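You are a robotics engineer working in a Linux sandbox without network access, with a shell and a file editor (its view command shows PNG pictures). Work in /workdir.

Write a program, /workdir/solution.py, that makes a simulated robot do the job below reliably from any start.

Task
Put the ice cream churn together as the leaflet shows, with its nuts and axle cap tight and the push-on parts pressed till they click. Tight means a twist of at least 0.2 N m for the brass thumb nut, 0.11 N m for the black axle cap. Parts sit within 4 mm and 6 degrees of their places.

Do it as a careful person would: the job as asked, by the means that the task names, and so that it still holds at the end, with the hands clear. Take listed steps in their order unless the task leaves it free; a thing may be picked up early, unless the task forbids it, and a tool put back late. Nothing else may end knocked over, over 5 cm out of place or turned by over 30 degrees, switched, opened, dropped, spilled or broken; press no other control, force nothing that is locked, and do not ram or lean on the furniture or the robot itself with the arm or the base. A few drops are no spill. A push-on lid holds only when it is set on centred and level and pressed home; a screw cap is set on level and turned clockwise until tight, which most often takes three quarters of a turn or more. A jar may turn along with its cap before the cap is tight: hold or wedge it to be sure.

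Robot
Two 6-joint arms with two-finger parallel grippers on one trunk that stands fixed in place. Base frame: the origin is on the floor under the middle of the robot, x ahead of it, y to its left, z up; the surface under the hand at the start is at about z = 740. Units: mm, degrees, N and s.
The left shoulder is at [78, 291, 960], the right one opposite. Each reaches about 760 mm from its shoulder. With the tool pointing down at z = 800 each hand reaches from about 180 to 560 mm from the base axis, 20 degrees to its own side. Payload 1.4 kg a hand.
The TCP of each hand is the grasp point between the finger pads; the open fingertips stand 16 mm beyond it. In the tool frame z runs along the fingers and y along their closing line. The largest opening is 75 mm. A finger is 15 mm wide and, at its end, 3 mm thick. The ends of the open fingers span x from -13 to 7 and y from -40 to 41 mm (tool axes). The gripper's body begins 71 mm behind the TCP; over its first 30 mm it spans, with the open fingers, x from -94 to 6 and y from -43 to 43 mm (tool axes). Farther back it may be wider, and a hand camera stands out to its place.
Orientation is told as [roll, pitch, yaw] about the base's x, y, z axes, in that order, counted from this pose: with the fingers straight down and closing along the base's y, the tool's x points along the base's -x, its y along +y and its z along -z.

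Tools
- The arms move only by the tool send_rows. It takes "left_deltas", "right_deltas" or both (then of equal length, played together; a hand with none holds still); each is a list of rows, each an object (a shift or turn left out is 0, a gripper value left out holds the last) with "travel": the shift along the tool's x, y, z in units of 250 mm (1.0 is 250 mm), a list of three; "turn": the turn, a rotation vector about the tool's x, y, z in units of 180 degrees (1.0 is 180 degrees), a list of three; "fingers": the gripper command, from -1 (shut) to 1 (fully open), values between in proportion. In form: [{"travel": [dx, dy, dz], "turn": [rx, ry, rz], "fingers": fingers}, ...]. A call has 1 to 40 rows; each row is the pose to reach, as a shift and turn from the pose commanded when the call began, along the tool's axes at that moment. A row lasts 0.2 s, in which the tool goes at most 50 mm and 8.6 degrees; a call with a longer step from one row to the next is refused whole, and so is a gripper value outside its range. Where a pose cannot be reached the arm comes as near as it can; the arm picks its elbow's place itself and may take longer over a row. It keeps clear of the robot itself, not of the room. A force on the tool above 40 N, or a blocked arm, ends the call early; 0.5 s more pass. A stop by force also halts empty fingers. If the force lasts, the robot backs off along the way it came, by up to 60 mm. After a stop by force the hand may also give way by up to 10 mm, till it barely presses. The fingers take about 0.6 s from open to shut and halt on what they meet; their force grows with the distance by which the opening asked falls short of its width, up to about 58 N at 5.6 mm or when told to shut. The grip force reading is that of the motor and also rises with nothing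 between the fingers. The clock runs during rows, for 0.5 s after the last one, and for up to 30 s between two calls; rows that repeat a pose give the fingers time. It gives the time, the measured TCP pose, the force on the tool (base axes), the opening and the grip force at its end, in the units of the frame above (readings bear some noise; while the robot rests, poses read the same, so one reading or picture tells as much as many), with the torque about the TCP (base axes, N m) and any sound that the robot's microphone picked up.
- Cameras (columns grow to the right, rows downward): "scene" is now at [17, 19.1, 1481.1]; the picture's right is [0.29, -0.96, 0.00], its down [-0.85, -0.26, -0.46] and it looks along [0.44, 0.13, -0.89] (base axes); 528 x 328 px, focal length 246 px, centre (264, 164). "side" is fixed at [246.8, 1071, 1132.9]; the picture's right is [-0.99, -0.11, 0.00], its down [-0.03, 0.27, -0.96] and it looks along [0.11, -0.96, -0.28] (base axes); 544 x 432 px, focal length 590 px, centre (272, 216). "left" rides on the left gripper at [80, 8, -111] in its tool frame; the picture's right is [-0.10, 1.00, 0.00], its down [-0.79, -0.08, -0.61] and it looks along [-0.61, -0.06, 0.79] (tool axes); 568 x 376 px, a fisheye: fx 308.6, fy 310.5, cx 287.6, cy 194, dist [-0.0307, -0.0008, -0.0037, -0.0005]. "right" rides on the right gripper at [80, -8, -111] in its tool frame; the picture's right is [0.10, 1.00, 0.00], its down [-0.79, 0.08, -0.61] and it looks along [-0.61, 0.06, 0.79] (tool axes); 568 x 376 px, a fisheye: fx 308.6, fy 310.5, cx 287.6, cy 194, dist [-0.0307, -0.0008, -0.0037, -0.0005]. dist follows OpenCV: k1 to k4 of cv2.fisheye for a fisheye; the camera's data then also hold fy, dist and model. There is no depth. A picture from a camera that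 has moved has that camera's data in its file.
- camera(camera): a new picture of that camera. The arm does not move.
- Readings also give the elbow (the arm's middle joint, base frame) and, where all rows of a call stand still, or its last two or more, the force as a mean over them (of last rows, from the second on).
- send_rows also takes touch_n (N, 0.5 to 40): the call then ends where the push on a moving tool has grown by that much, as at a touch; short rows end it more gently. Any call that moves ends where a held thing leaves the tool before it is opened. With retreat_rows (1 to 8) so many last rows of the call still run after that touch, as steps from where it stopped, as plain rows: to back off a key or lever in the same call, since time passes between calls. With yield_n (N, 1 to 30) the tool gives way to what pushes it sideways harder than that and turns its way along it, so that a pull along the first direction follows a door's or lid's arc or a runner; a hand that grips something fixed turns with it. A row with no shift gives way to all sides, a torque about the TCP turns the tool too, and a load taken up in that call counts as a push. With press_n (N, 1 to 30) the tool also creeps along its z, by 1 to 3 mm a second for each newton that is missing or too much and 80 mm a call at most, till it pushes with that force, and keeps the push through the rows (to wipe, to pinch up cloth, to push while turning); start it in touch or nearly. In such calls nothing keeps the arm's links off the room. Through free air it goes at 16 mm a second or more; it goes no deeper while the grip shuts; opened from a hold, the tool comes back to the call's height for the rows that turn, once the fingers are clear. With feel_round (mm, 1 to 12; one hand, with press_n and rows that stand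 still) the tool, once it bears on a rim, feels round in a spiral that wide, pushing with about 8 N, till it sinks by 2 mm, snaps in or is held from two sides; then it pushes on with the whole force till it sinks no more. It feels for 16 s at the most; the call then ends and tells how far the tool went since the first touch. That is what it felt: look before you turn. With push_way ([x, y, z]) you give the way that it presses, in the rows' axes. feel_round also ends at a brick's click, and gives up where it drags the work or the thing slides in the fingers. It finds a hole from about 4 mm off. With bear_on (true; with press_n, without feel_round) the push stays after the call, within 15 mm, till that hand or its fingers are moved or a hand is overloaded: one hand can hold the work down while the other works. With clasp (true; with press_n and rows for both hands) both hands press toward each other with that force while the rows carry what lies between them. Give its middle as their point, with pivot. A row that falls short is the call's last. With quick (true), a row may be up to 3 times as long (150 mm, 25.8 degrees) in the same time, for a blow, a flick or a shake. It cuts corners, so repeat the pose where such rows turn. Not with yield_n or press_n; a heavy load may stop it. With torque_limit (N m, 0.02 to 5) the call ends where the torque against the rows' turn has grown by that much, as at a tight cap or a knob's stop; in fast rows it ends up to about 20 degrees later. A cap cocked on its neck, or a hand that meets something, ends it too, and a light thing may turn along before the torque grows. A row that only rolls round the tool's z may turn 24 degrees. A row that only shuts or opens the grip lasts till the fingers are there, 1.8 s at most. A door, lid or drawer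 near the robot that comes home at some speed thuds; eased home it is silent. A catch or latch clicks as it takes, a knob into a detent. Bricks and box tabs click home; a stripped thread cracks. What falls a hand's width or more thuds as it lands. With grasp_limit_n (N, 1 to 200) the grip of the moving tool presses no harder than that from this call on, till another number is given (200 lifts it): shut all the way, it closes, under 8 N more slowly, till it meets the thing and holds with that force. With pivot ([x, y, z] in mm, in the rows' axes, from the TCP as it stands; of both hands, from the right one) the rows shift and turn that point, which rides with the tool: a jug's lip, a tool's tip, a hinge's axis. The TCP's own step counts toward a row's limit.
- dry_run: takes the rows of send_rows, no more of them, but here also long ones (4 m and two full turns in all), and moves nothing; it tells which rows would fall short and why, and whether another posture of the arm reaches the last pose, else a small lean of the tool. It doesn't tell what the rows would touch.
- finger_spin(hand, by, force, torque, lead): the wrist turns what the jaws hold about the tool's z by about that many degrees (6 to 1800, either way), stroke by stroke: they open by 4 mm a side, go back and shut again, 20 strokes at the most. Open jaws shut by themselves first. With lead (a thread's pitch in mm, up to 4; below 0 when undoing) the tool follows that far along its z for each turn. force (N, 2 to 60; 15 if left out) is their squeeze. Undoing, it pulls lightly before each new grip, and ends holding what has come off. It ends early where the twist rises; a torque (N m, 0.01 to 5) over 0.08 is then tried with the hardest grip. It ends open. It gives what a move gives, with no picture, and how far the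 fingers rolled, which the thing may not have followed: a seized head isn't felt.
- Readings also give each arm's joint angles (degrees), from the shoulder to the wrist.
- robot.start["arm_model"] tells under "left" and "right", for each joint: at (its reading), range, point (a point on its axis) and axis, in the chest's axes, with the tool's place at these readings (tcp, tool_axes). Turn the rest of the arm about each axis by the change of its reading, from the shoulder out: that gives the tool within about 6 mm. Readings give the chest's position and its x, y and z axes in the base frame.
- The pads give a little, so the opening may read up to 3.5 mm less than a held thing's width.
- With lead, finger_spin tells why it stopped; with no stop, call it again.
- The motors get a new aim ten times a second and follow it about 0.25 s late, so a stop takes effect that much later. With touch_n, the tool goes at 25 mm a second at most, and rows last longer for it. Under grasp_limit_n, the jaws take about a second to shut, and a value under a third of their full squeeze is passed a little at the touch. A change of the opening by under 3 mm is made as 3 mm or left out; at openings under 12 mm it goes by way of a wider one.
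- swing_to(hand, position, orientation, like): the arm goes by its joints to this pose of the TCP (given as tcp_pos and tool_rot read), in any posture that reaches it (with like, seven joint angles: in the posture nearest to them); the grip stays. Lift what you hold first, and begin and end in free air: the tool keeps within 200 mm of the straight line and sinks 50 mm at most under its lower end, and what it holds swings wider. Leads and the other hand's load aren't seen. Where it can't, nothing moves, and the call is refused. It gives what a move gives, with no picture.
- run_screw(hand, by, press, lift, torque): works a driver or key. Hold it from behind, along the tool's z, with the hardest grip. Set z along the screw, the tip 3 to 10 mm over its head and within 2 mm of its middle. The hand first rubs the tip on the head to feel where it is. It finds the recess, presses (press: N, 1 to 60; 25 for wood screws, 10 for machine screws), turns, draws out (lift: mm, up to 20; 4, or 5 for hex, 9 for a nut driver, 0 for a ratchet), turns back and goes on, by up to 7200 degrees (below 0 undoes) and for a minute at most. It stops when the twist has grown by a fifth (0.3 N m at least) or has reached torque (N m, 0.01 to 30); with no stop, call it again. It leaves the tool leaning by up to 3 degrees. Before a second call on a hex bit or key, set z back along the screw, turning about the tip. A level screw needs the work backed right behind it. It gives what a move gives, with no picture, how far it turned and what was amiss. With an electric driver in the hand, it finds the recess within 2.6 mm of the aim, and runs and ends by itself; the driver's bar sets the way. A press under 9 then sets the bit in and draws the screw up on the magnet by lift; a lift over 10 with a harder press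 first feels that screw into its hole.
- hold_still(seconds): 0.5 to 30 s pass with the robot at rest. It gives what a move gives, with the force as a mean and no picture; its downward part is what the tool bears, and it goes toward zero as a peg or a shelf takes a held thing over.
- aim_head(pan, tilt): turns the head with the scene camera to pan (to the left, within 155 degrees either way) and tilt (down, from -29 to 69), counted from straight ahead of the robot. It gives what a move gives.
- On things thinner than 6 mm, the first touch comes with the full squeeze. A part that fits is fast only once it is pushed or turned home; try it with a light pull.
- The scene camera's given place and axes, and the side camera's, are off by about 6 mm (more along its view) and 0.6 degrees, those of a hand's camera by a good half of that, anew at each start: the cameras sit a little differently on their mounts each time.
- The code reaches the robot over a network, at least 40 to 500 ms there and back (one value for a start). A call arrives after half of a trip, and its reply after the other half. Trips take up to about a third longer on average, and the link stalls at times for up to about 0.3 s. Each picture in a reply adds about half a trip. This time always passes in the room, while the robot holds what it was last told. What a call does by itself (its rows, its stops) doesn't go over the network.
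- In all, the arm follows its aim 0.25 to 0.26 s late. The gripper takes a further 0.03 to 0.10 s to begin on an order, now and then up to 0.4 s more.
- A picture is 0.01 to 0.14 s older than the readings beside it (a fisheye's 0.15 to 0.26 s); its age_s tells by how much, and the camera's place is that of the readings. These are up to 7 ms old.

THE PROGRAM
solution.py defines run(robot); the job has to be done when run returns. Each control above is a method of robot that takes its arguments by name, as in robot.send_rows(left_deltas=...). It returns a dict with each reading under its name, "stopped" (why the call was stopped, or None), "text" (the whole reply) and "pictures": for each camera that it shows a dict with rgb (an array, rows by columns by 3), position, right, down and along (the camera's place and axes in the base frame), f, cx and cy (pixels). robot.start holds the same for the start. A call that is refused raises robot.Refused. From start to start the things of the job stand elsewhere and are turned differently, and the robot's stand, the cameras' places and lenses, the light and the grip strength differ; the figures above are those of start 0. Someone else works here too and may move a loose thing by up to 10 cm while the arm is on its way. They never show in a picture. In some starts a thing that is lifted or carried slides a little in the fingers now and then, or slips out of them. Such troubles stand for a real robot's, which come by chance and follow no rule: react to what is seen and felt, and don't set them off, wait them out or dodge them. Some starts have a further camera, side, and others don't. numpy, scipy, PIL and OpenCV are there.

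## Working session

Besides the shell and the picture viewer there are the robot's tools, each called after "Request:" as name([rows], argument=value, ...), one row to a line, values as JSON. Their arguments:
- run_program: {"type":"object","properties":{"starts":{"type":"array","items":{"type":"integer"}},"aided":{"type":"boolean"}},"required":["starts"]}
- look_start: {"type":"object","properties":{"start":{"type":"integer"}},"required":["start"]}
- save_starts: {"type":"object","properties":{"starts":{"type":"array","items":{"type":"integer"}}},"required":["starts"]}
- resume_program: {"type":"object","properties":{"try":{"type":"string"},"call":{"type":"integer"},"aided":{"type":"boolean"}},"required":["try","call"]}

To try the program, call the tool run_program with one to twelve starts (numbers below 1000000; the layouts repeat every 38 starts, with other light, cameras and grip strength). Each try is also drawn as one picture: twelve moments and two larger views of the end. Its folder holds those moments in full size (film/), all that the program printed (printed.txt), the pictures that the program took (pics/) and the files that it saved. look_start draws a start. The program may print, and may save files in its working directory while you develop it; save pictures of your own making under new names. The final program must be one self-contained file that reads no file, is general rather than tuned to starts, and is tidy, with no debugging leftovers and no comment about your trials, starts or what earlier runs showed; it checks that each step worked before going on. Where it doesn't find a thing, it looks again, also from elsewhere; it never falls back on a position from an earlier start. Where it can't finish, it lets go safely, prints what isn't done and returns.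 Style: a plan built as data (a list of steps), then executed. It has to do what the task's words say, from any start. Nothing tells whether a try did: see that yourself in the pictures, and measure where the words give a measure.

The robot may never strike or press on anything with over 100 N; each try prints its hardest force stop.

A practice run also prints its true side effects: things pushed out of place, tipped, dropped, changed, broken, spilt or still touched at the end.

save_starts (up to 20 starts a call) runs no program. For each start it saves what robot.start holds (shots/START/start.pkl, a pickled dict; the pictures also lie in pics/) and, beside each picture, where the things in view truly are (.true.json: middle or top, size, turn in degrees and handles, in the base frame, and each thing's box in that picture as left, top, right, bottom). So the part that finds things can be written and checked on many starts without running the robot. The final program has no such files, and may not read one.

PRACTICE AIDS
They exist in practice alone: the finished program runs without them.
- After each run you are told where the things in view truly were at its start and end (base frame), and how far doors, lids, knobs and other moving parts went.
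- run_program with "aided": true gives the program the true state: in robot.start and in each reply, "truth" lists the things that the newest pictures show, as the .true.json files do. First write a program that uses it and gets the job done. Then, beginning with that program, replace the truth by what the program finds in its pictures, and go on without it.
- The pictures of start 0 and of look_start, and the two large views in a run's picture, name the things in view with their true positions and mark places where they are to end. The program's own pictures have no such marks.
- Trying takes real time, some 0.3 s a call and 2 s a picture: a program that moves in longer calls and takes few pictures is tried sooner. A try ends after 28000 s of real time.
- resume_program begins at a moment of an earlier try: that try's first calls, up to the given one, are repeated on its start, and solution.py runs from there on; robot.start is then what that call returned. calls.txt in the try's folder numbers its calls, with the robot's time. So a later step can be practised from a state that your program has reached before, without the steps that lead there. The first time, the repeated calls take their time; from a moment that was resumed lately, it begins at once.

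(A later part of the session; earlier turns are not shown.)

```bash
cd /workdir && awk 'length>120{print FILENAME":"FNR": "$0}' src/*.py; head -30 src/a_geom.py; cat dev/main.py dev/hooks.py; cat dev/lg.sh
```

```text
src/d_shape.py:44:         self.walls = np.r_[self.walls, [x, 0, z0, r[0], (r[1] - r[0]) / (z1 - z0)] + t * [0, 0, z1 - z0, r[1] - r[0], 0]]
src/e_fit.py:27:     merit = np.sqrt(peak) * np.exp(-1.4 * (steps / reach) ** 2) * ((peak > before) & (peak >= after) & (peak > 4 + slant))
src/e_fit.py:120:                 if np.radians(angle(centre, middle)) < 1.2 * (other.shape.radius / norm(centre) + self.shape.radius / norm(middle)):
src/e_fit.py:150:                     rows = np.eye(6, size, 6 * i) - (0 if thing.holder else carry(inv(thing.seen_from(view))) @ moves[j])
src/f_find.py:182:         colour = self.padded(tint_share(self.views, self.spots + np.median(core[:, 2]) * UP, TINTS[kind])) if TINTS[kind] else None
src/f_find.py:217:         moves = rng.normal(size=(len(poses), 50, 6)) * [1.5, 1.5, 3, 10 if kind == "bridge" else tilt, tilt, tilt] * size
src/f_find.py:267:     marks = [(k * dx, k * dy, -np.sign(out)) for k, out, along in zip(*grid((-1, 1), (-8, -2, 2, 8), range(-105, 106, 30)))
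src/h_room.py:70:                     gaps[near] = np.minimum(gaps[near], thing.distance(points[near]) - np.broadcast_to(radii, near.shape)[near])
src/h_room.py:98:                 stops.append([q for q in near[self.gap_at(arm, near) > 20][:5] if self.passable(arm, end, q, (gap, 20))])
src/i_survey.py:11:               (35, 12, 76, 73, 99, 97), (37, -1, 109, 64, 112, 82), (35, 10, 78, 84, 90, 0), (60, 16, 98, 72, 130, -109),
src/i_survey.py:15: STOCK = ["pail", "bridge", "large gear", "crank", "nut", "nut", "small gear", "grip", "lid", "can", "dasher", "cap", "cover"]
src/j_grasp.py:200:     room_left += [thing.distance(ways + 15 * UP) - (115 if thing.shape.radius > 60 else 85) for thing in room.others(*room.churn)]
import contextlib
import itertools
from dataclasses import dataclass
from functools import cache, cached_property

import cv2
import numpy as np
from scipy.spatial.transform import Rotation


# ---------------------------------------------------------------- poses
# Lengths are in mm and angles in degrees. A pose is a 4 x 4 matrix; all
# helpers also take stacks of them.

X, Y, UP = np.eye(3)
TABLE, BOARD = 740.0, 748.0
WALL = -590.0  # The y beyond which a wall may stand.


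def turn(vector):
    """Rotation matrix of a rotation vector."""
    vector = np.asarray(vector, float)
    flat = Rotation.from_rotvec(np.radians(vector.reshape(-1, 3))).as_matrix()
    return flat.reshape(vector.shape[:-1] + (3, 3))


def turn_vector(matrix):
    flat = Rotation.from_matrix(matrix.reshape(-1, 3, 3)).as_rotvec(degrees=True)
    return flat.reshape(matrix.shape[:-1])

import traceback
_S={}
def log(*a):
    r=_S['robot']
    with open('log.txt','a') as f: print('%4d %5.0f'%(r.n,r.t),*a,file=f)
def tr(kind,near=None):
    w={'can':'cream can','lid':'can lid','large gear':'yellow gear','small gear':'orange gear','crank':'green crank'}.get(kind,kind)
    L=[t for t in _S['robot'].truth or [] if t['name'].endswith(w)]
    if near is not None: L=sorted(L,key=lambda t:norm(np.array(t['centre'])-near))[:1]
    return ' '.join('T(%d %d %d y%d t%d)'%(*t['centre'],t['yaw'],t['tilt']) for t in L)
def world(th): return th.holder.tool@th.pose if th.holder else th.pose
def desc(th):
    p=world(th); m=apply(p,th.shape.centre)
    return '%s (%.1f %.1f %.1f y%.0f t%.1f m%.2f) %s'%(th.kind,*m,heading(axis(p,0)),angle(axis(p),UP),th.match,tr(th.kind,m))
def odd(r): return [l for l in r['text'].split('\n') if not l.startswith(('left_','right_','time','chest','left joints','right joints','head','camera','picture'))]
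class Spy:
    def __init__(s,robot): s.r=robot; s.n=0; s.start=robot.start; s.Refused=robot.Refused; s.truth=robot.start.get('truth'); s.t=0
    def __getattr__(s,k):
        f=getattr(s.r,k)
        def g(**kw):
            r=f(**kw); s.n+=1; s.t=r.get('time',s.t)
            if r.get('truth'): s.truth=r['truth']
            o=[l for l in odd(r) if k!='camera' or 'heard' in l]
            if o: log('      said',str(o)[:200])
            return r
        return g
def wrap_(owner,name,before=None,after=None):
    f=getattr(owner,name) if owner else _G[name]
    def g(*a,**k):
        if before: before(*a,**k)
        r=f(*a,**k)
        if after: after(r,*a,**k)
        return r
    setattr(owner,name,g) if owner else _G.__setitem__(name,g)
def _gr(g): return 'none' if not g.arm else '%s cost %.1f hold %s tilt %.0f'%(g.arm.name,g.cost,g.hold.point,angle(axis(g.tool),-UP))
def _save(name,room):
    room.calls=_S['robot'].n
    with open('s%d.pkl'%room.calls,'wb') as f: _P(f).dump(room)
    log('==',name,'cpu %.0f'%time.process_time())
wrap_(None,'survey',None,lambda r,room:[log('  ',desc(t)) for t in room.things])
wrap_(None,'carry_out',lambda room,step,part:_save('%d %s'%(PLAN.index(step),step.part),room))
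wrap_(None,'recover',lambda room:log(' recover'))
wrap_(None,'plan_move',None,lambda g,room,th,seats,*a:log(' plan',_gr(g),'direct' if g.ends is seats else g.arm and 'relay %s'%origin(g.ends[0])))
wrap_(None,'inspect',None,lambda r,room,arm,th,*a:log(' inspect',desc(th)))
wrap_(None,'inspect_churn',None,lambda r,room,arm:log(' churn %.2f'%_S['lock'],*[desc(t) for t in room.churn if t.kind=='pail' or t is _S.get('part')]))
wrap_(None,'take_hold',None,lambda r,room,th,g,v:log(' hold',desc(th),'lock %.2f'%_S['lock'],'off',apply(inv(g.arm.tool)@th.pose@g.tool,PAD)-PAD,g.arm.opening))
wrap_(None,'pick',None,lambda r,room,th,g,v:log(' picked',untwist(inv(g.tool@pose(PAD))@inv(inv(g.tool))@th.pose@g.tool@pose(PAD)).round(1),'far %.1f m %.2f'%(th.farther,th.match)))
wrap_(None,'release',lambda room,arm:log(' release',arm.held and desc(arm.held)))
wrap_(None,'better_pail_place',None,lambda r,room:r is None or log(' drag to',origin(r),heading(axis(r,0)).round()))
def _f0(room,th,v): _S['p']=th.pose
def _f1(r,room,th,v):
    d=untwist(inv(_S['p']@th.frame)@th.pose@th.frame)
    if norm(d[:3])>.5 or norm(d[3:])>1.5: log('    follow',d.round(1),'m %.2f'%th.match)
wrap_(None,'follow',_f0,_f1)
def _run0(s): _S['part']=s.part; _save('fit '+s.part.kind,s.room)
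wrap_(Fitting,'run',_run0)
wrap_(Fitting,'approach',None,lambda r,s,p:log(' approach',desc(s.part),'drift',untwist(inv(s.arm.calibration.tool(s.arm.q,s.arm.swing))@s.arm.tool).round(1),'q',s.arm.q.round()))
wrap_(Fitting,'entries',lambda s,g:_S.update(gate=s.place(g)))
wrap_(Fitting,'poke',None,lambda r,s,p,*a:log('  poke aim',untwist(inv(_S['gate'])@p)[[0,1,5]].round(1),'got',s.offset(_S['gate']).round(1),'tilt %.1f m %.2f/%.2f'%(angle(axis(world(s.part)),UP),s.part.match,_S['lock']),tr(s.part.kind,origin(p))))
wrap_(Fitting,'lower',None,lambda r,s,p,h:log('  lower',h,s.offset(p).round(1)))
wrap_(Arm,'bear',None,lambda r,s,f:f!=2.5 and log('   bear',f,origin(world(s.held)).round(1),s.reply[s.name+'_contact_force'],s.opening))
def _st0(s): _S['k']=len(s.twists)
wrap_(Screwing,'stroke',_st0,lambda r,s:log('  stroke',s.part.turned,r,s.arm.opening,' '.join('%d'%(100*t) for t in s.twists[_S['k']:]),tr(s.part.kind,origin(s.seat)),tr('pail')))
wrap_(Screwing,'run',lambda s:log(' screw',s.arm.name,len(s.tools),angle(axis(s.tools[0]),-UP).round()))
wrap_(None,'search',None,lambda r,c,k,*a:log('   search',k,'%.2f'%r.match,r.middle.round(),'lying' if a[1][2,2]<.5 else ''))
wrap_(None,'lock_on',None,lambda r,*a:_S.update(lock=r))
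wrap_(None,'survey_again',lambda room,T:log(' survey again'),lambda r,room,T:[log('  ',t in r,desc(t)) for t in T])
wrap_(Fitting,'straighten',lambda s,g:log(' straighten',tr('crank')),lambda r,s,g:log(' straightened',desc(s.part)))
wrap_(None,'calibrate_by_details',None,lambda r,arms,v:_S.update(arms=arms))
wrap_(None,'survey',None,lambda r,room:[log('   cal',a.calibration.errors.round(1)) for a in room.arms])
def _cap(*a):
    if _S['robot'].t>LIMIT or _S.get('troubles',0)>MAXT: raise SystemExit('dev limit')
wrap_(Arm,'look',_cap)
LIMIT,MAXT=3600,12
def _ti(s,*a):
    Exception.__init__(s,*a); _S['troubles']=_S.get('troubles',0)+1; log('!! trouble',*a,[f.name for f in traceback.extract_stack()[-9:-1] if f.name!='g'])
Trouble.__init__=_ti
MISHAPS=(Trouble,)
_run=run
def run(robot):
    robot=_S['robot']=Spy(robot)
    if RESUME:
        path=RESUME
        def Room_(robot):
            room=restore(path,robot)
            for a in room.arms: a.read(robot.start)
            return room
        _G['survey']=lambda room:None; room=Room_(robot); keep=Room
        class Fake:
            def __new__(c,robot): _G['Room']=keep; return room
        _G['Room']=Fake; del PLAN[:len(room.churn)-1]
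    try: _run(robot)
    except BaseException: log(traceback.format_exc()); print(traceback.format_exc()[-700:])
    log('END cpu %.0f'%time.process_time())
RESUME=None
import pickle,os,sys,time,io
np.set_printoptions(precision=2,suppress=True,linewidth=200,legacy='1.25')
cv2.setNumThreads(0)
class Spy:
    def __init__(s,robot): s.r=robot; s.n=0; s.start=robot.start; s.Refused=robot.Refused; s.truth=robot.start.get('truth')
    def __getattr__(s,k):
        f=getattr(s.r,k)
        def g(**kw):
            r=f(**kw); s.n+=1
            if r.get('truth'): s.truth=r['truth']
            return r
        return g
_G=globals()
class _P(pickle.Pickler):
    def persistent_id(s,o):
        if isinstance(o,Spy): return ('robot',)
        if isinstance(o,type) and _G.get(o.__name__) is o: return ('g',o.__name__)
        if isinstance(o,Shape): return ('shape',[k for k,v in SHAPES.items() if v is o][0])
def save(name,room):
    room.calls=room.arms[0].robot.n
    with open(name+'.pkl','wb') as f: _P(f).dump(room)
    print('SAVED',name,'call',room.calls)
def restore(path,robot):
    class U(pickle.Unpickler):
        def persistent_load(s,p): return robot if p[0]=='robot' else _G[p[1]] if p[0]=='g' else SHAPES[p[1]]
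    room=U(open(path,'rb')).load()
    if robot: robot.n=room.calls
    return room
_play=Arm.play
def _logplay(s,aims,**kw):
    try: return _play(s,aims,**kw)
    finally:
        r=s.reply
        with open('plays.pkl','ab') as f: pickle.dump(dict(n=s.robot.n,h=s.name,rows=len(aims),aim=s.aim,q=s.q,tool=s.tool,by=[sys._getframe(i).f_code.co_name for i in (1,2,3,4)],opening=s.opening,force=r[s.name+'_contact_force'],moment=r[s.name+'_moment'],text=r['text'],lags=s.lags.copy()),f)
Arm.play=_logplay
_look=Arm.look
def _loglook(s):
    v=_look(s); v.n=s.robot.n; v.truth=s.robot.truth; return v
Arm.look=_loglook
_adjust=adjust
def adjust(views,things,reaches,others=(),arms=(),**kw):
    r=_adjust(views,things,reaches,others,arms,**kw)
    by=sys._getframe(1).f_code.co_name
    if by!='search' and hasattr(views[0],'n') and not _G.get('OFFLINE'):
        with open('fits.pkl','ab') as f: pickle.dump(dict(by=by,views=[dict(n=v.n,h=v.arm.name,q=v.q,swing=v.swing,opening=v.opening,nudge=v.nudge,truth=v.truth,cal=(v.arm.calibration.given_mount,v.arm.calibration.errors)) for v in views],things=[dict(kind=t.kind,pose=t.pose,holder=t.holder and t.holder.name,fit=t in things,farther=t.farther,match=t.match,prior=(t.expected,t.spread,t.frame)) for t in dict.fromkeys([*things,*others])]),f)
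    return r
def truth(robot,*words):
    for t in robot.truth or []:
        if any(t['name'].endswith(w) for w in words): print('   T',t['name'],t['centre'],t['yaw'],t['tilt'],t['foot_top_z'])
def sync(room,run,n):
    f=open(f'/workdir/runs/{run}/plays.pkl','rb'); robot=room.arms[0].robot; robot.n=n
    try:
        while 1:
            e=pickle.load(f)
            for a in room.arms:
                if e['n']<=n and e['h']==a.name: a.aim=e['aim']; a.lags=e['lags']
    except EOFError: pass
    for a in room.arms: a.read(robot.start)
#!/bin/bash
# lg.sh RUN_START FROM TO [extra grep -v pattern]
awk -v a=$2 -v b=$3 '$1>=a && $1<=b' /workdir/runs/${1/_/_start}/log.txt | grep -v -E "${4:-search |stroke|bear |lower|  follow}" | sed -e "s/\['.*'persist', /[/" | cut -c1-${W:-175}
```

```bash
cd /workdir && sed -n 30,200p src/a_geom.py; cat src/b_kin.py src/c_view.py
```

```text
def pose(position=(0, 0, 0), rotation=np.eye(3)):
    position = np.asarray(position, float)
    out = np.zeros(np.broadcast_shapes(position.shape[:-1], rotation.shape[:-2]) + (4, 4))
    out[..., :3, :3], out[..., :3, 3], out[..., 3, 3] = rotation, position, 1
    return out


def plane_turn(i, j, degrees):
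    a = np.radians(degrees)
    out = np.zeros(np.shape(a) + (4, 4)) + np.eye(4)
    out[..., i, i] = out[..., j, j] = np.cos(a)
    out[..., j, i], out[..., i, j] = np.sin(a), -np.sin(a)
    return out


def rx(degrees):
    return plane_turn(1, 2, degrees)


def ry(degrees):
    return plane_turn(2, 0, degrees)


def rz(degrees):
    return plane_turn(0, 1, degrees)


def at(x=0.0, y=0.0, z=0.0):
    return pose(np.stack(np.broadcast_arrays(x, y, z), -1))


def origin(t):
    return t[..., :3, 3]


def axis(t, i=2):
    return t[..., :3, i]


def inv(t):
    back = np.swapaxes(t[..., :3, :3], -1, -2)
    return pose(-(back @ t[..., :3, 3:])[..., 0], back)


def rotate(t, vectors):
    return np.asarray(vectors) @ np.swapaxes(t[..., :3, :3], -1, -2)


def apply(t, points):
    """One point, or rows of points, carried by each pose."""
    return rotate(t, points) + (origin(t) if np.ndim(points) == 1 else origin(t)[..., None, :])


def twist(v):
    """Pose of a shift and a rotation vector."""
    v = np.asarray(v, float)
    return pose(v[..., :3], turn(v[..., 3:]))


def untwist(t):
    return np.concatenate([origin(t), turn_vector(t[..., :3, :3])], -1)


def norm(v):
    return np.sqrt(dot(v, v))


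def dot(a, b):
    return np.einsum("...i,...i", a, b)


def unit(v):
    return v / np.maximum(norm(v), 1e-9)[..., None]


def wrap(degrees, period=360.0):
    return (degrees + period / 2) % period - period / 2


def heading(v):
    return np.degrees(np.arctan2(v[..., 1], v[..., 0]))


def angle(a, b):
    return np.degrees(np.arccos(np.clip(dot(unit(a), unit(b)), -1, 1)))


def level(t, z=None):
    """The upright pose with the same origin and heading, or at another height."""
    return at(t[..., 0, 3], t[..., 1, 3], t[..., 2, 3] if z is None else z) @ rz(heading(axis(t, 0)))


def grid(*values):
    """All combinations of the values, one flat array for each argument."""
    return [g.ravel() for g in np.meshgrid(*values, indexing="ij")]


# ---------------------------------------------------------------- the arms' geometry

SIDES = {"left": 1, "right": -1}
JOINT_RANGE = np.array([[-100, 100], [-40, 118], [24, 160], [-88, 88], [2, 178], [-118, 118.0]])
WRIST_TO_TCP = np.array([44.0, 0.0, 166.3])


def links(side, q):
    """Poses of the six joints and of the tool."""
    q = np.moveaxis(np.asarray(q, float), -1, 0)
    steps = [at(60, 300 * side, 960) @ rz(-side * q[0]), at(20) @ ry(q[1]), at(z=264) @ ry(q[2]),
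             at(-60, 0, 245) @ ry(q[3]), at(z=74) @ rx(-side * (q[4] - 90)), rz(-side * q[5]),
             pose(WRIST_TO_TCP)]
    return list(itertools.accumulate(steps, np.matmul))


def joints_for(side, tool):
    """Joint angles of a tool pose; NaN where it is too far away."""
    wrist = apply(tool, -WRIST_TO_TCP) - [60, 300 * side, 960]
    swing = heading(wrist)
    m = rz(-swing) @ tool
    pitch = np.arctan2(m[..., 0, 2], m[..., 2, 2]) % (2 * np.pi)
    out = norm(wrist[..., :2]) - 20 - 74 * np.sin(pitch)
    up = wrist[..., 2] - 74 * np.cos(pitch)
    forearm = np.hypot(60, 245)
    cosine = (out ** 2 + up ** 2 - 264 ** 2 - forearm ** 2) / (2 * 264 * forearm)
    bend = np.arccos(np.where(abs(cosine) <= 1, cosine, np.nan))
    q2 = np.arctan2(out, up) - np.arctan2(forearm * np.sin(bend), 264 + forearm * np.cos(bend))
    q3 = bend + np.arctan2(60, 245)
    q5 = np.pi / 2 + side * np.arcsin(np.clip(m[..., 1, 2], -1, 1))
    q6 = -side * np.arctan2(m[..., 1, 0], m[..., 1, 1])
    return np.degrees(np.stack([np.radians(-side * swing), q2, q3, pitch - q2 - q3, q5, q6], -1))


def joint_margin(q):
    """Degrees to the nearest end of a joint's range; negative beyond it."""
    return np.nan_to_num(np.minimum(q - JOINT_RANGE[:, 0], JOINT_RANGE[:, 1] - q).min(-1), nan=-99.0)


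def joint_axes(side, frames):
    return [sign * axis(f, i) for f, (sign, i)
            in zip(frames, [(-side, 2), (1, 1), (1, 1), (1, 1), (-side, 0), (-side, 2)])]


def joint_torques(side, frames, point, force, moment=np.zeros(3)):
    """What a force (N) at a point and a moment (N m) put on each joint."""
    return np.stack([dot(np.cross(point - origin(f), force) / 1000 + moment, a)
                     for f, a in zip(frames, joint_axes(side, frames))], -1)


def droop(side, q):
    """How far the links hang beyond what the motors read, by flex and play."""
    f = links(side, q)
    masses = [(1.2, (origin(f[1]) + origin(f[2])) / 2), (1.0, (origin(f[2]) + origin(f[3])) / 2),
              (0.45, apply(f[3], 52 * UP)), (0.4, apply(f[4], 26 * UP)), (0.6, apply(f[5], 4 * X + 86 * UP))]
    load = sum(joint_torques(side, f, centre, -9.81 * mass * UP) * (np.arange(6) <= link)
               for link, (mass, centre) in enumerate(masses, 1))
    return load * [0, 0.035, 0, 0.3, 0.9, 0] + np.tanh(load / 0.03) * [0, 0, 0, 0.12, 0, 0]


def capped(turns):
    return turns / np.maximum(abs(turns).max(-1, keepdims=True) / 8.6, 1)


class Calibration:
    """How one arm and its camera truly stand, given what the motors read.

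    `errors` holds six numbers each for the stand, the joints' zeros and the camera's mount. The stand makes
    up for the zeros, but only as far as a small turn of each joint can: an outstretched arm falls short of it.
    """

    USUAL = np.r_[0, 0, 2.8, 0, -0.9, 0, 0, 0.6, np.zeros(10)]
    SPREAD = np.array([1.5, 1.5, 1.5, 0.15, 0.35, 0.4, 0.8, 0.7, 0.5, 4, 2.5, 2.5, 0.3, 0.3, 0.4, 0.15, 0.15, 0.15])
    READY = np.array([0, 5, 95, 80, 90, 0.0])
    SHOULDER_PLAY = 0.15

    def __init__(self, side, mount, errors=USUAL):
        self.side, self.given_mount, self.errors = side, mount, errors
        self.zeros = errors[6:12]
        self.mount = twist(errors[12:]) @ mount
        read, true = origin(links(side, [self.READY, self.READY + self.zeros])[-1])
        self.stand = pose(read) @ twist(errors[:6]) @ rz(side * self.zeros[0]) @ pose(-true)

    def changed(self, by):
        return Calibration(self.side, self.given_mount, self.errors + by)

    def true_joints(self, q, swing=0):
        """`swing` is the sign of the shoulder's last move, which sets its play."""
        q = q + self.zeros - np.multiply.outer(swing * self.SHOULDER_PLAY, np.eye(6)[0])
        q = q + droop(self.side, q)
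        frames = links(self.side, q)
        moves = [np.concatenate([np.radians(np.cross(origin(frame), way)), way], -1)
                 for frame, way in zip(frames, joint_axes(self.side, frames))]
        return q + capped(np.linalg.inv(np.stack(moves, -1)) @ untwist(self.stand))

    def tool(self, q, swing=0):
        return links(self.side, self.true_joints(q, swing))[-1]

    def rough_joints(self, tool):
        """What the motors would read at a pose, to about a degree; NaN where the arm would be straight."""
        true = joints_for(self.side, tool)
        q = true - self.zeros - capped(true - joints_for(self.side, inv(self.stand) @ tool))
        return np.where(true[..., 2:3] > JOINT_RANGE[2, 0] + 2, q, np.nan)

    def joints(self, tool, swing=0):
        q = true = joints_for(self.side, tool)
        for _ in range(6):
            q = q + true - self.true_joints(q, swing)
        return q


# ---------------------------------------------------------------- pictures

FINGER = np.array([(6, 27, -68), (6.44, 22.75, -50), (6.11, 7.51, -12.66), (5.95, 2.68, 14.87), (5.57, 0, 14.44),
                   (-4.81, 0, 14.58), (-14.82, 0, 4), (-25.07, 0.45, -8), (-46.41, 1.94, -32), (-80, 2, -70)])


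def sample(image, pixels):
    flat = np.asarray(pixels, np.float32).reshape(-1, 2)
    rows = np.pad(flat, ((0, 512 - len(flat) % 512), (0, 0))).reshape(-1, 512, 2)
    out = cv2.remap(image, rows, None, cv2.INTER_LINEAR, borderMode=cv2.BORDER_CONSTANT)
    return out.reshape((-1,) + image.shape[2:])[:len(flat)].reshape(pixels.shape[:-1] + image.shape[2:])


def grain(rgb, clear):
    """For each pixel: cosine and sine of twice the direction of its edge, if any, and whether it is clear."""
    u, v = (cv2.Sobel(rgb, cv2.CV_32F, i, 1 - i, scale=0.125) for i in (1, 0))
    uu, vv, uv = (cv2.transform(a * b, np.ones((1, 3))) * clear for a, b in ((u, u), (v, v), (u, v)))
    return cv2.merge([(vv - uu) / (uu + vv + 50), -2 * uv / (uu + vv + 50), np.float32(clear)])


class View:
    """A picture of a hand's fisheye camera, with the posture that it was taken in."""

    SCATTER = np.array([0.3, 0.3, 0.3, 0.07, 0.07, 0.07])

    def __init__(self, arm, picture):
        self.arm, self.q, self.swing, self.opening = arm, arm.q, arm.swing, arm.opening
        self.rgb = np.asarray(picture["rgb"], np.uint8)
        self.smooth = cv2.GaussianBlur(self.rgb, (0, 0), 0.6)
        self.focal = np.array([picture["f"], picture["fy"]], np.float32)
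        self.centre = np.array([picture["cx"], picture["cy"]], np.float32)
        self.dist = [float(k) for k in picture["dist"]]
        camera = arm.calibration.tool(self.q, self.swing) @ arm.calibration.mount
        self.scatter = self.SCATTER
        self.place(untwist(inv(camera) @ arm.drift @ camera))

    def place(self, nudge):
        """`nudge` is what this one picture lies off the calibrated arm."""
        mount = self.arm.calibration.mount
        self.nudge, self.camera = nudge, self.arm.calibration.tool(self.q, self.swing) @ mount @ twist(nudge)
        self.tool = self.camera @ inv(mount)

    @cached_property
    def clear(self):
        """1 where the picture shows the room, 0 on the gripper and the border."""
        mask = np.zeros(self.rgb.shape[:2], np.uint8)
        cv2.circle(mask, tuple(map(int, self.centre)), 315, 1, -1)
        mask[:3] = mask[-3:] = mask[:, :3] = mask[:, -3:] = 0
        finger = FINGER + self.opening / 2 * Y
        palm = np.array([(0, -45, -62), (0, 45, -62), (6, 66, -66), (-15, 66, -100), (-15, -66, -100), (6, -66, -66)])
        for corners in (finger, finger * [1, -1, 1], palm):
            points = np.linspace(corners, np.roll(corners, -1, 0), 6, axis=1).reshape(-1, 3)
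            outline = [np.int32(self.project(apply(inv(self.arm.calibration.mount), points)).round())]
            cv2.polylines(cv2.fillPoly(mask, outline, 0), outline, True, 0, 6)
        return mask

    @cached_property
    def grain(self):
        """The picture's grain, blurred and at half size."""
        return cv2.resize(cv2.GaussianBlur(grain(self.smooth, self.clear), (0, 0), 1), None, fx=0.5, fy=0.5)

    def bend(self, theta):
        k, t = self.dist, np.minimum(theta * theta, 2.5)
        return 1 + t * (k[0] + t * (k[1] + t * (k[2] + t * k[3])))

    def project(self, p):
        """Pixels of points given in the camera's frame."""
        r = np.hypot(p[..., 0], p[..., 1]) + 1e-6
        theta = np.arctan2(r, p[..., 2])
        return p[..., :2] * (theta * self.bend(theta) / r)[..., None] * self.focal + self.centre

    def rays(self, pixels):
        flat = (pixels - self.centre) / self.focal
        theta = norm(flat)
        for _ in range(4):
            theta = norm(flat) / self.bend(theta)
        return np.concatenate([unit(flat) * np.sin(theta)[..., None], np.cos(theta)[..., None]], -1)


def camera_slopes(arm, views):
    """How each view's camera moves, in its own frame, with each of the arm's errors."""
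    q, swing = np.array([v.q for v in views]), np.array([v.swing for v in views])
    cameras = np.array([c.tool(q, swing) @ c.mount for c in
                        [arm.calibration] + [arm.calibration.changed(0.01 * e) for e in np.eye(18)]])
    mine = np.array([v.arm is arm for v in views])
    return np.moveaxis(untwist(inv(cameras[0]) @ cameras[1:]), 0, -1) / 0.01 * mine[:, None, None]


def matched_rays(views):
    """Pairs of views and the rays along which both see the same detail."""
    sift, found = cv2.SIFT_create(500, contrastThreshold=0.025), []
    for view in views:
        keys, marks = sift.detectAndCompute(cv2.cvtColor(view.rgb, cv2.COLOR_RGB2GRAY), view.clear)
        found.append((np.array([k.pt for k in keys]) - 0.25, marks))
    pairs, rays = [], []
    for i, j in itertools.combinations(range(len(views)), 2):
        if min(len(found[i][0]), len(found[j][0])) > 1:
            for best, second in cv2.BFMatcher().knnMatch(found[i][1], found[j][1], k=2):
                a, b = found[i][0][best.queryIdx], found[j][0][best.trainIdx]
                if best.distance < 0.7 * second.distance and norm(a - b) > 8:
                    pairs.append((i, j))
                    rays.append((views[i].rays(a), views[j].rays(b)))
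    return np.array(pairs), np.array(rays)


def calibrate_by_details(arms, views):
    """First calibration: rays to the same detail have to meet."""
    pairs, rays = matched_rays(views)

    def misses(cameras):
        way = (cameras[pairs][..., :3, :3] @ rays[..., None])[..., 0]
        base = unit(origin(cameras)[pairs[:, 0]] - origin(cameras)[pairs[:, 1]])
        planes = np.cross(way, base[:, None])
        return np.degrees(dot(planes[:, 0], way[:, 1]) / norm(norm(planes)))

    spread = np.tile(Calibration.SPREAD, len(arms))
    for scale in np.geomspace(3, 0.15, 12):
        cameras = np.array([v.camera for v in views])
        slopes = np.concatenate([camera_slopes(arm, views) for arm in arms], -1)
        miss = misses(cameras)
        slope = np.array([misses(cameras @ twist(0.01 * s)) - miss for s in np.moveaxis(slopes, -1, 0)]).T / 0.01
        off = np.concatenate([arm.calibration.errors - Calibration.USUAL for arm in arms])
        step = np.zeros(len(off))
        for _ in range(4):
            weight = 0.3 / (scale ** 2 + (miss + slope @ step) ** 2) / (1 + ((miss + slope @ step) / scale / 3) ** 2)
            step = -np.linalg.solve(slope.T * weight @ slope + np.diag(spread ** -2),
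                                    slope.T * weight @ miss + off / spread ** 2)
        for arm, change in zip(arms, step.reshape(len(arms), -1)):
            arm.calibration = arm.calibration.changed(change)
        for view in views:
            view.place(view.nudge)
    return len(miss), np.mean(abs(miss) < 0.3)
```

```bash
cd /workdir && cat src/d_shape.py src/e_fit.py
```

```text
# ---------------------------------------------------------------- shapes

# A sharp rim shows from all sides, a soft one only against what lies behind it.
NONE, SHARP, SOFT = range(3)


class Shape:
    """A solid of upright tubes and blocks, with sample points on its edges."""

    def __init__(self, step):
        self.step, self.tubes, self.blocks = step, [], []
        self.edges, self.soft_edges, self.walls = np.zeros((0, 2, 3)), np.zeros((0, 2, 3)), np.zeros((0, 5))

    def spaced(self, length):
        count = max(1, int(length / self.step + 0.01))
        return (np.arange(count)[:, None] + 0.5) / count

    def lines(self, *corners):
        corners = np.array(corners, float)
        for a, b in zip(corners, corners[1:]):
            points = a + self.spaced(norm(b - a)) * (b - a)
            self.edges = np.r_[self.edges, np.stack([points, 0 * points + unit(b - a)], 1)]
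        return self

    def ring(self, r, z, x=0, rim=SHARP):
        turns = rz(360 * self.spaced(max(2 * np.pi * r, 14 * self.step))[:, 0])
        points = np.stack([r * axis(turns, 0) + [x, 0, z], axis(turns, 1)], 1)
        if rim == SHARP:
            self.edges = np.r_[self.edges, points]
        elif rim == SOFT:
            self.soft_edges = np.r_[self.soft_edges, points]
        return self

    def tube(self, r, z0, z1, x=0, bore=0, rims=(SHARP, SHARP)):
        """`r` and `bore` are radii, or pairs of them for foot and top."""
        r, bore = np.broadcast_to(r, 2), np.broadcast_to(bore, 2)
        self.tubes.append((x, z0, z1, r, bore))
        for radius, z, rim in zip([*r, *bore], (z0, z1) * 2, rims * 2):
            if radius:
                self.ring(radius, z, x, rim)
        t = self.spaced(z1 - z0)
        self.walls = np.r_[self.walls, [x, 0, z0, r[0], (r[1] - r[0]) / (z1 - z0)] + t * [0, 0, z1 - z0, r[1] - r[0], 0]]
        return self

    def block(self, *spans):
        low, high = np.sort(spans).T
        self.blocks.append(((low + high) / 2, (high - low) / 2))
        for a, b in itertools.combinations(itertools.product(*spans), 2):
            if np.not_equal(a, b).sum() == 1:
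                self.lines(a, b)
        return self

    def finish(self):
        """Drops the edges where pieces merge, and scatters points through the solid."""
        points, along = self.edges[:, :1], self.edges[:, 1:]
        around = np.radians(np.arange(5, 360, 15))[:, None]
        across = unit(np.cross(along, [0.3, 0.5, 0.8]))
        probes = points + 0.3 * (np.cos(around) * across + np.sin(around) * np.cross(along, across))
        filled = (self.distance(probes) < 0).mean(1)
        self.edges = self.edges[(abs(filled - 0.5) > 0.1) & (filled < 0.95)]
        self.hull = np.r_[self.edges[:, 0], self.soft_edges[:, 0],
                          *[self.walls[:, :3] + self.walls[:, 3:4] * way for way in (X, -X, Y, -Y)]]
        low, high = self.hull.min(0), self.hull.max(0)
        self.centre = (low + high) / 2
        self.radius = norm(self.hull - self.centre).max()
        cloud = np.random.default_rng(0).uniform(low, high, (6000, 3))
        self.core = cloud[self.distance(cloud) < -0.7]
        return self

    def distance(self, p):
        """Distance of points from the solid, negative inside."""
        gaps = [abs(p - centre) - half for centre, half in self.blocks]
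        for x, z0, z1, r, bore in self.tubes:
            out, z = np.hypot(p[..., 0] - x, p[..., 1]), p[..., 2]
            wall = out - np.interp(z, (z0, z1), r)
            if bore[0]:
                wall = np.maximum(wall, np.interp(z, (z0, z1), bore) - out)
            gaps.append(np.stack([wall, np.maximum(z0 - z, z - z1)], -1))
        return np.min([norm(np.maximum(g, 0)) + np.minimum(g.max(-1), 0) for g in gaps], 0)

    def hides(self, p, eye, skin=0.15):
        """Whether the solid stands between each point and the eye."""
        way, hidden = eye - p + 1e-6, np.zeros(len(p), bool)
        for centre, half in self.blocks:
            middle, span = (centre - p) / way, (half - skin) / abs(way)
            hidden |= np.maximum((middle - span).max(1), 0) < np.minimum((middle + span).min(1), 1)
        for x, z0, z1, r, bore in self.tubes:
            start = p - x * X
            ends = np.sort(np.clip(([[z0 + skin], [z1 - skin]] - p[:, 2]) / way[:, 2], 0, 1), 0)
            nearest = np.clip(-dot(start[:, :2], way[:, :2]) / dot(way[:, :2], way[:, :2]), *ends)
            stops = start + np.r_[ends, [nearest]][..., None] * way
            out, z = norm(stops[..., :2]), stops[..., 2]
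            through = (out < np.interp(z, (z0, z1), bore) + skin).all(0)
            hidden |= (ends[0] < ends[1]) & (out < np.interp(z, (z0, z1), r) - skin).any(0) & ~through
        return hidden

    def outline(self, eye):
        """Points and directions of the edges and contours that the eye sees."""
        middle, r, flare = self.walls[:, :3], self.walls[:, 3:4], self.walls[:, 4:]
        cosine = (r[:, 0] + flare[:, 0] * (eye - middle)[:, 2]) / (norm((eye - middle)[:, :2]) + 1e-6)
        soft = self.soft_edges[:, 0]
        found = [self.edges, self.soft_edges[self.distance(soft + unit(soft - eye)) > 0.01]]
        for sign in (-1, 1):
            out = axis(rz(heading(eye - middle) + sign * np.degrees(np.arccos(np.clip(cosine, -1, 1)))), 0)
            found.append(np.stack([middle + r * out, unit(flare * out + UP)], 1)[abs(cosine) < 0.95])
        found = np.concatenate(found)
        found = found[abs(dot(found[:, 1], unit(eye - found[:, 0]))) < 0.97]
        return found[~self.hides(found[:, 0], eye)].transpose(1, 0, 2)


def board_shape():
    """Just the rim of the blue board."""
    s = Shape(30)
    for k in (-1, 1):
        s.block((k * 117, k * 120), (-150, 150), (0, 11)).block((-120, 120), (k * 147, k * 150), (0, 11))
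    return s.finish()


def pail_shape():
    s = Shape(6).tube((70.3, 78), 0, 112.2, bore=(62.3, 69.8)).tube(66, 0, 10, rims=(NONE, NONE))
    s.tube(50.2, 10, 13.8, bore=44.3, rims=(NONE, SHARP))
    for z in (19.5, 29.5, 86, 96):
        s.ring(71.4 + 0.069 * z, z)
    s.step = 2.5
    for k in (-1, 1):
        s.block((k * 76.8, k * 102), (-14, 14), (125, 130)).block((k * 76.8, k * 81.8), (-14, 14), (85, 130))
        s.tube(4, 130, 150, k * 90, rims=(SHARP, NONE))
    s.finish().core = np.c_[*grid((-98, -82, 82, 98), (-10, -7, 7, 10), 127)]
    return s


def dasher_shape():
    s = Shape(4)
    for reach, height in [((27.3, 37), (0, 71)), ((-37, -27.3), (0, 71)), ((-37, 37), (0, 8)), ((-37, 37), (61.7, 71))]:
        s.block(reach, (-2, 2), height).block((-2, 2), reach, height)
    s.tube(4, 0, 71, rims=(NONE, NONE)).step = 1.5
    return s.tube(7, 71, 88).tube(4, 88, 138.6, rims=(NONE, NONE)).finish()


def bridge_shape():
    s = Shape(3).block((-103, 103), (-16, 16), (0, 8)).block((-20, 64), (-27, 27), (8, 12))
    return s.tube(4, 12, 49.6, 36, rims=(SHARP, NONE)).finish().ring(4.7, 8, -90).ring(4.7, 8, 90).ring(5.8, 12)


def gear_shape(teeth, bore, hubs=()):
    """A gear of module 2: its pitch radius is its number of teeth."""
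    tooth = np.array([(-1.6, -2.2, 10), (1.8, -0.6, 10), (1.8, 0.6, 10), (-1.6, 2.2, 10)]) + teeth * X
    corners = apply(rz(np.arange(teeth) * 360 / teeth), tooth).reshape(-1, 3)
    s = Shape(2).tube(teeth - 0.6, 0, 10, bore=bore, rims=(NONE, NONE)).ring(bore, 0).ring(bore, 10)
    s.walls[:, 3] = teeth + 1.6
    for r, z0, z1 in hubs:
        s.tube(r, z0, z1, bore=bore, rims=(NONE, SHARP))
    return s.finish().lines(*corners, corners[0])


def cover_shape():
    s = Shape(3).block((-45, 45), (-30, 30), (0, 19)).finish()
    s.step = 1.5
    return s.ring(11.9, 19, 14)


def crank_shape():
    s = Shape(2.5).tube(14, 0, 10, bore=8.3).block((10, 55), (-6.6, 6.6), (0, 9.5)).tube(11, 0, 9.5, 60)
    return s.tube(3.8, 9.5, 24, 60, rims=(SHARP, NONE)).finish()


def grip_shape():
    s = Shape(2).tube(11, 0, 15, bore=4.5, rims=(SHARP, NONE)).tube((11, 12), 15, 30, rims=(NONE, SOFT))
    return s.tube((12, 8), 30, 36, rims=(NONE, SOFT)).tube((8, 1), 36, 38, rims=(NONE, NONE)).finish()


def leaflet_shape():
    s = Shape(100)
    for z in range(0, 270, 45):
        s.block((0.36 * z, 193), (-210, 210), (z, z + 45))
    return s.finish()


def finger_shape(opening):
    """The outline of both fingers as the hand's camera sees it."""
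    s = Shape(2.5)
    for sign in (-1, 1):
        s.lines(*(FINGER[1:-1] + opening / 2 * Y) * [1, sign, 1])
    return s


SHAPES = {
    "leaflet": leaflet_shape(),
    "board": board_shape(),
    "pail": pail_shape(),
    "can": Shape(4).tube(42.15, 0, 100, bore=38.9).tube(40, 0, 4, rims=(NONE, NONE)).finish(),
    "dasher": dasher_shape(),
    "lid": Shape(3).tube(45.1, 0, 9, rims=(NONE, SHARP)).tube(12.9, 9, 22, bore=4.9).finish(),
    "bridge": bridge_shape(),
    "nut": Shape(2).tube(13.15, 4.6, 16.6, bore=4.2).tube(9, 0, 4.6, bore=4.2, rims=(NONE, NONE)).finish(),
    "large gear": gear_shape(23, 4.3, [(10.3, 10, 17), (7.5, 17, 28)]),
    "small gear": gear_shape(13, 4.1),
    "cover": cover_shape(),
    "crank": crank_shape(),
    "grip": grip_shape(),
    "cap": Shape(2).tube(11.8, 0, 11.8, rims=(SOFT, SOFT)).tube((11.8, 4), 11.8, 15.5, rims=(NONE, SOFT)).finish(),
}


# ---------------------------------------------------------------- fitting shapes to pictures

# How far a thing may be off where it is expected: shifts along and turns about x, y and z.
LOOSE = (8, 8, 5, 5, 5, 30)
SEATED = (2, 2, 0.7, 0.3, 0.3, 2)
IN_HAND = (1.5, 0.3, 1.5, 1.5, 3, 2)
FIXED = (0.01,) * 6


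def carry(t):
    """Matrix that tells a small shift and turn of the frame `t` in the frame around it."""
    r = t[:3, :3]
    return np.block([[r, np.radians(np.cross(origin(t), r.T).T)], [0 * r, r]])


def edge_offsets(view, pixels, normals, reach):
    """How far from each pixel the picture has an edge, along the normal, and how strong that is."""
    steps = np.arange(-reach - 1, reach + 1.01, 0.5)
    across = pixels[:, None] + steps[:, None] * normals[:, None]
    along = (normals[:, ::-1] * [-1.2, 1.2])[:, None]
    strips = sample(view.smooth, np.array([across - along, across, across + along])).astype(np.float32)
    rise = norm((strips[:, :, 2:] - strips[:, :, :-2]).mean(0))
    slant = norm(strips[2] - strips[0])[:, 2:-2] / 2.4
    before, peak, after, steps = rise[:, :-2], rise[:, 1:-1], rise[:, 2:], steps[2:-2]
    merit = np.sqrt(peak) * np.exp(-1.4 * (steps / reach) ** 2) * ((peak > before) & (peak >= after) & (peak > 4 + slant))
    best = np.arange(len(pixels)), merit.argmax(1)
    shift = (before - after)[best] / np.minimum((before - 2 * peak + after)[best], -1e-6) / 4
    return np.where(merit[best] > 0, [steps[best[1]] + shift, peak[best]], 0)


def edge_terms(view, placed, points, directions, reach, masked=True):
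    """For edge points of a thing that is `placed` in the camera's frame: how each moves with the
    thing, how far it is off the picture's edge (px), and how much it counts."""
    p = apply(placed, points)
    seen = sample(view.clear, view.project(p)) >= masked
    pixels = view.project(p[seen])
    slopes = (view.project(p[seen, None] + 0.01 * placed[:3, :3].T) - pixels[:, None]) / 0.01
    normals = unit((directions[seen, :, None] * slopes).sum(1))[:, ::-1] * [-1, 1]
    slopes = dot(slopes, normals[:, None])
    offsets, strength = edge_offsets(view, pixels, normals, reach)
    scale = 0.15 + 0.25 * reach
    weights = strength ** 2 / (strength ** 2 + 100) / (scale ** 2 + offsets ** 2)
    return np.c_[slopes, np.radians(np.cross(points[seen], slopes))], offsets, weights


def calibrate_mount(arm, views):
    """Finds where the fingers truly stand before their camera."""
    points, directions = finger_shape(views[0].opening).edges.transpose(1, 0, 2)
    mount = arm.calibration.mount
    for reach in (24, 16, 10, 6, 4, 2, 2, 1.5):
        terms = [edge_terms(view, inv(mount), points, directions, reach, masked=False) for view in views]
        slopes, offsets, weights = map(np.concatenate, zip(*terms))
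        normal = slopes.T * weights @ slopes + np.diag([0, 0, 0, 50, 50, 50])
        mount = twist(-np.linalg.solve(normal, slopes.T * weights @ offsets)) @ mount
    arm.calibration = Calibration(arm.side, mount)
    return np.median(abs(offsets))


class Thing:
    """A part and its pose: in the room, or in the tool frame of the arm that holds it.

    A held part is seen from one side only; it looks `farther` from the camera than it is. `hints` are
    poses off the table at which it is also looked for. `step` is the step of the plan that fits it,
    `misses` how often that has failed, and `turned` how far it has been screwed on.
    """

    def __init__(self, kind, place):
        self.kind, self.shape, self.pose, self.mounted = kind, SHAPES[kind], place, kind == "pail"
        self.holder, self.hold, self.farther, self.match, self.sightings = None, None, 0.0, 0.0, 0
        self.hints, self.step, self.misses, self.turned = [], None, 0, 0
        self.expect(place, LOOSE)

    @property
    def middle(self):
        return apply(self.pose, self.shape.centre)

    @property
    def ray(self):
        """The way from its holder's camera to a held part."""
        return unit(self.middle - origin(self.holder.calibration.mount))

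    def expect(self, place, spread, frame=np.eye(4)):
        """Tells the fits where it should be, and how far it may stray in a frame that is fixed to it."""
        self.expected, self.spread, self.frame = place, np.array(spread, float), frame

    def expect_at_rest(self, spread):
        """Expects it flat on the table or on a board, if it nearly is."""
        up = self.pose[2, :3]
        flat = np.sign(up[2]) * UP if abs(up[2]) > 0.7 else unit(up * [1, 1, 0])
        place = self.pose @ pose(self.shape.centre, turn(np.degrees(np.cross(flat, up)))) @ pose(-self.shape.centre)
        foot = apply(place, self.shape.hull)[:, 2].min() if flat[2] < 1 else place[2, 3]
        drop = min(TABLE - foot, BOARD - foot, key=abs)
        if angle(up, flat) * self.shape.radius < 100 and abs(drop) < 6:
            self.expect(at(z=drop) @ place, (8, 8, spread, spread, spread, 30), pose(rotation=place[:3, :3].T))
        else:
            self.expect(self.pose, LOOSE)

    def distance(self, points):
        return self.shape.distance(apply(inv(self.pose), points))

    def seen_from(self, view):
        if not self.holder:
            return inv(view.camera) @ self.pose
        return inv(view.arm.calibration.mount) @ pose(self.farther * self.ray) @ self.pose

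    def visible(self, view, others):
        """Points and directions of its edges that the view may show."""
        placed = self.seen_from(view)
        middle = apply(placed, self.shape.centre)
        if self.holder not in (None, view.arm) or middle[2] + self.shape.radius < 0.55 * norm(middle) \
                or norm(middle) > 450 + 2 * self.shape.radius:
            return np.zeros((2, 0, 3))
        edges = self.shape.outline(origin(inv(placed)))
        for other in others:
            if other is not self and other.holder in (None, view.arm) and other.kind != "cover":
                there = other.seen_from(view)
                centre = apply(there, other.shape.centre)
                if np.radians(angle(centre, middle)) < 1.2 * (other.shape.radius / norm(centre) + self.shape.radius / norm(middle)):
                    edges = edges[:, ~other.shape.hides(apply(inv(there) @ placed, edges[0]), origin(inv(there)))]
        return edges


def adjust(views, things, reaches, others=(), arms=(), steady=False):
    """Fits the things, and the calibration of `arms`, to the edges in the views. Each round looks
    for edges within its reach (px). Leaves in `match` the share of each thing's edges that were seen."""
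    first_arm, first_view = 6 * len(things), 6 * len(things) + 18 * len(arms)
    size = first_view + 6 * len(views)
    for reach in reaches:
        normal, pull, tally = np.zeros((size, size)), np.zeros(size), np.zeros((len(things), 2))

        def add(rows, slopes, offsets, weights):
            normal[:] += rows.T @ (slopes.T * weights @ slopes) @ rows
            pull[:] += rows.T @ (slopes.T * weights @ offsets)

        for i, thing in enumerate(things):
            off = untwist(inv(thing.pose @ thing.frame) @ thing.expected @ thing.frame)
            add(np.eye(6, size, 6 * i), carry(inv(thing.frame)), off, 1 / (thing.spread ** 2 + off ** 2 / 6))
        for i, arm in enumerate(arms):
            add(np.eye(18, size, first_arm + 18 * i), np.eye(18),
                Calibration.USUAL - arm.calibration.errors, Calibration.SPREAD ** -2)
        moves = np.concatenate([np.zeros((len(views), 6, first_arm)), *[camera_slopes(arm, views) for arm in arms],
                                np.eye(6 * len(views)).reshape(len(views), 6, -1)], -1)
        for j, view in enumerate(views):
            add(np.eye(6, size, first_view + 6 * j), np.eye(6), -view.nudge, view.scatter ** -2)
            for i, thing in enumerate(things):
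                slopes, offsets, weights = edge_terms(view, thing.seen_from(view), *thing.visible(view, others), reach)
                if len(offsets):
                    rows = np.eye(6, size, 6 * i) - (0 if thing.holder else carry(inv(thing.seen_from(view))) @ moves[j])
                    add(rows, slopes, offsets, weights / (1 + len(offsets) / 150))
                    tally[i] += (weights * (0.15 + 0.25 * reach) ** 2).sum(), len(offsets)
        step, free = np.zeros(size), first_view if steady else size
        step[:free] = np.linalg.solve(normal[:free, :free], pull[:free])
        for thing, change, (hits, count) in zip(things, step[:first_arm].reshape(-1, 6), tally):
            thing.pose, thing.match, thing.sightings = thing.pose @ twist(change), hits / (count + 10), count
        for arm, change in zip(arms, step[first_arm:first_view].reshape(-1, 18)):
            arm.calibration = arm.calibration.changed(change)
        for view, change in zip(views, step[first_view:].reshape(-1, 6)):
            if not steady:
                view.place(view.nudge + change)
```

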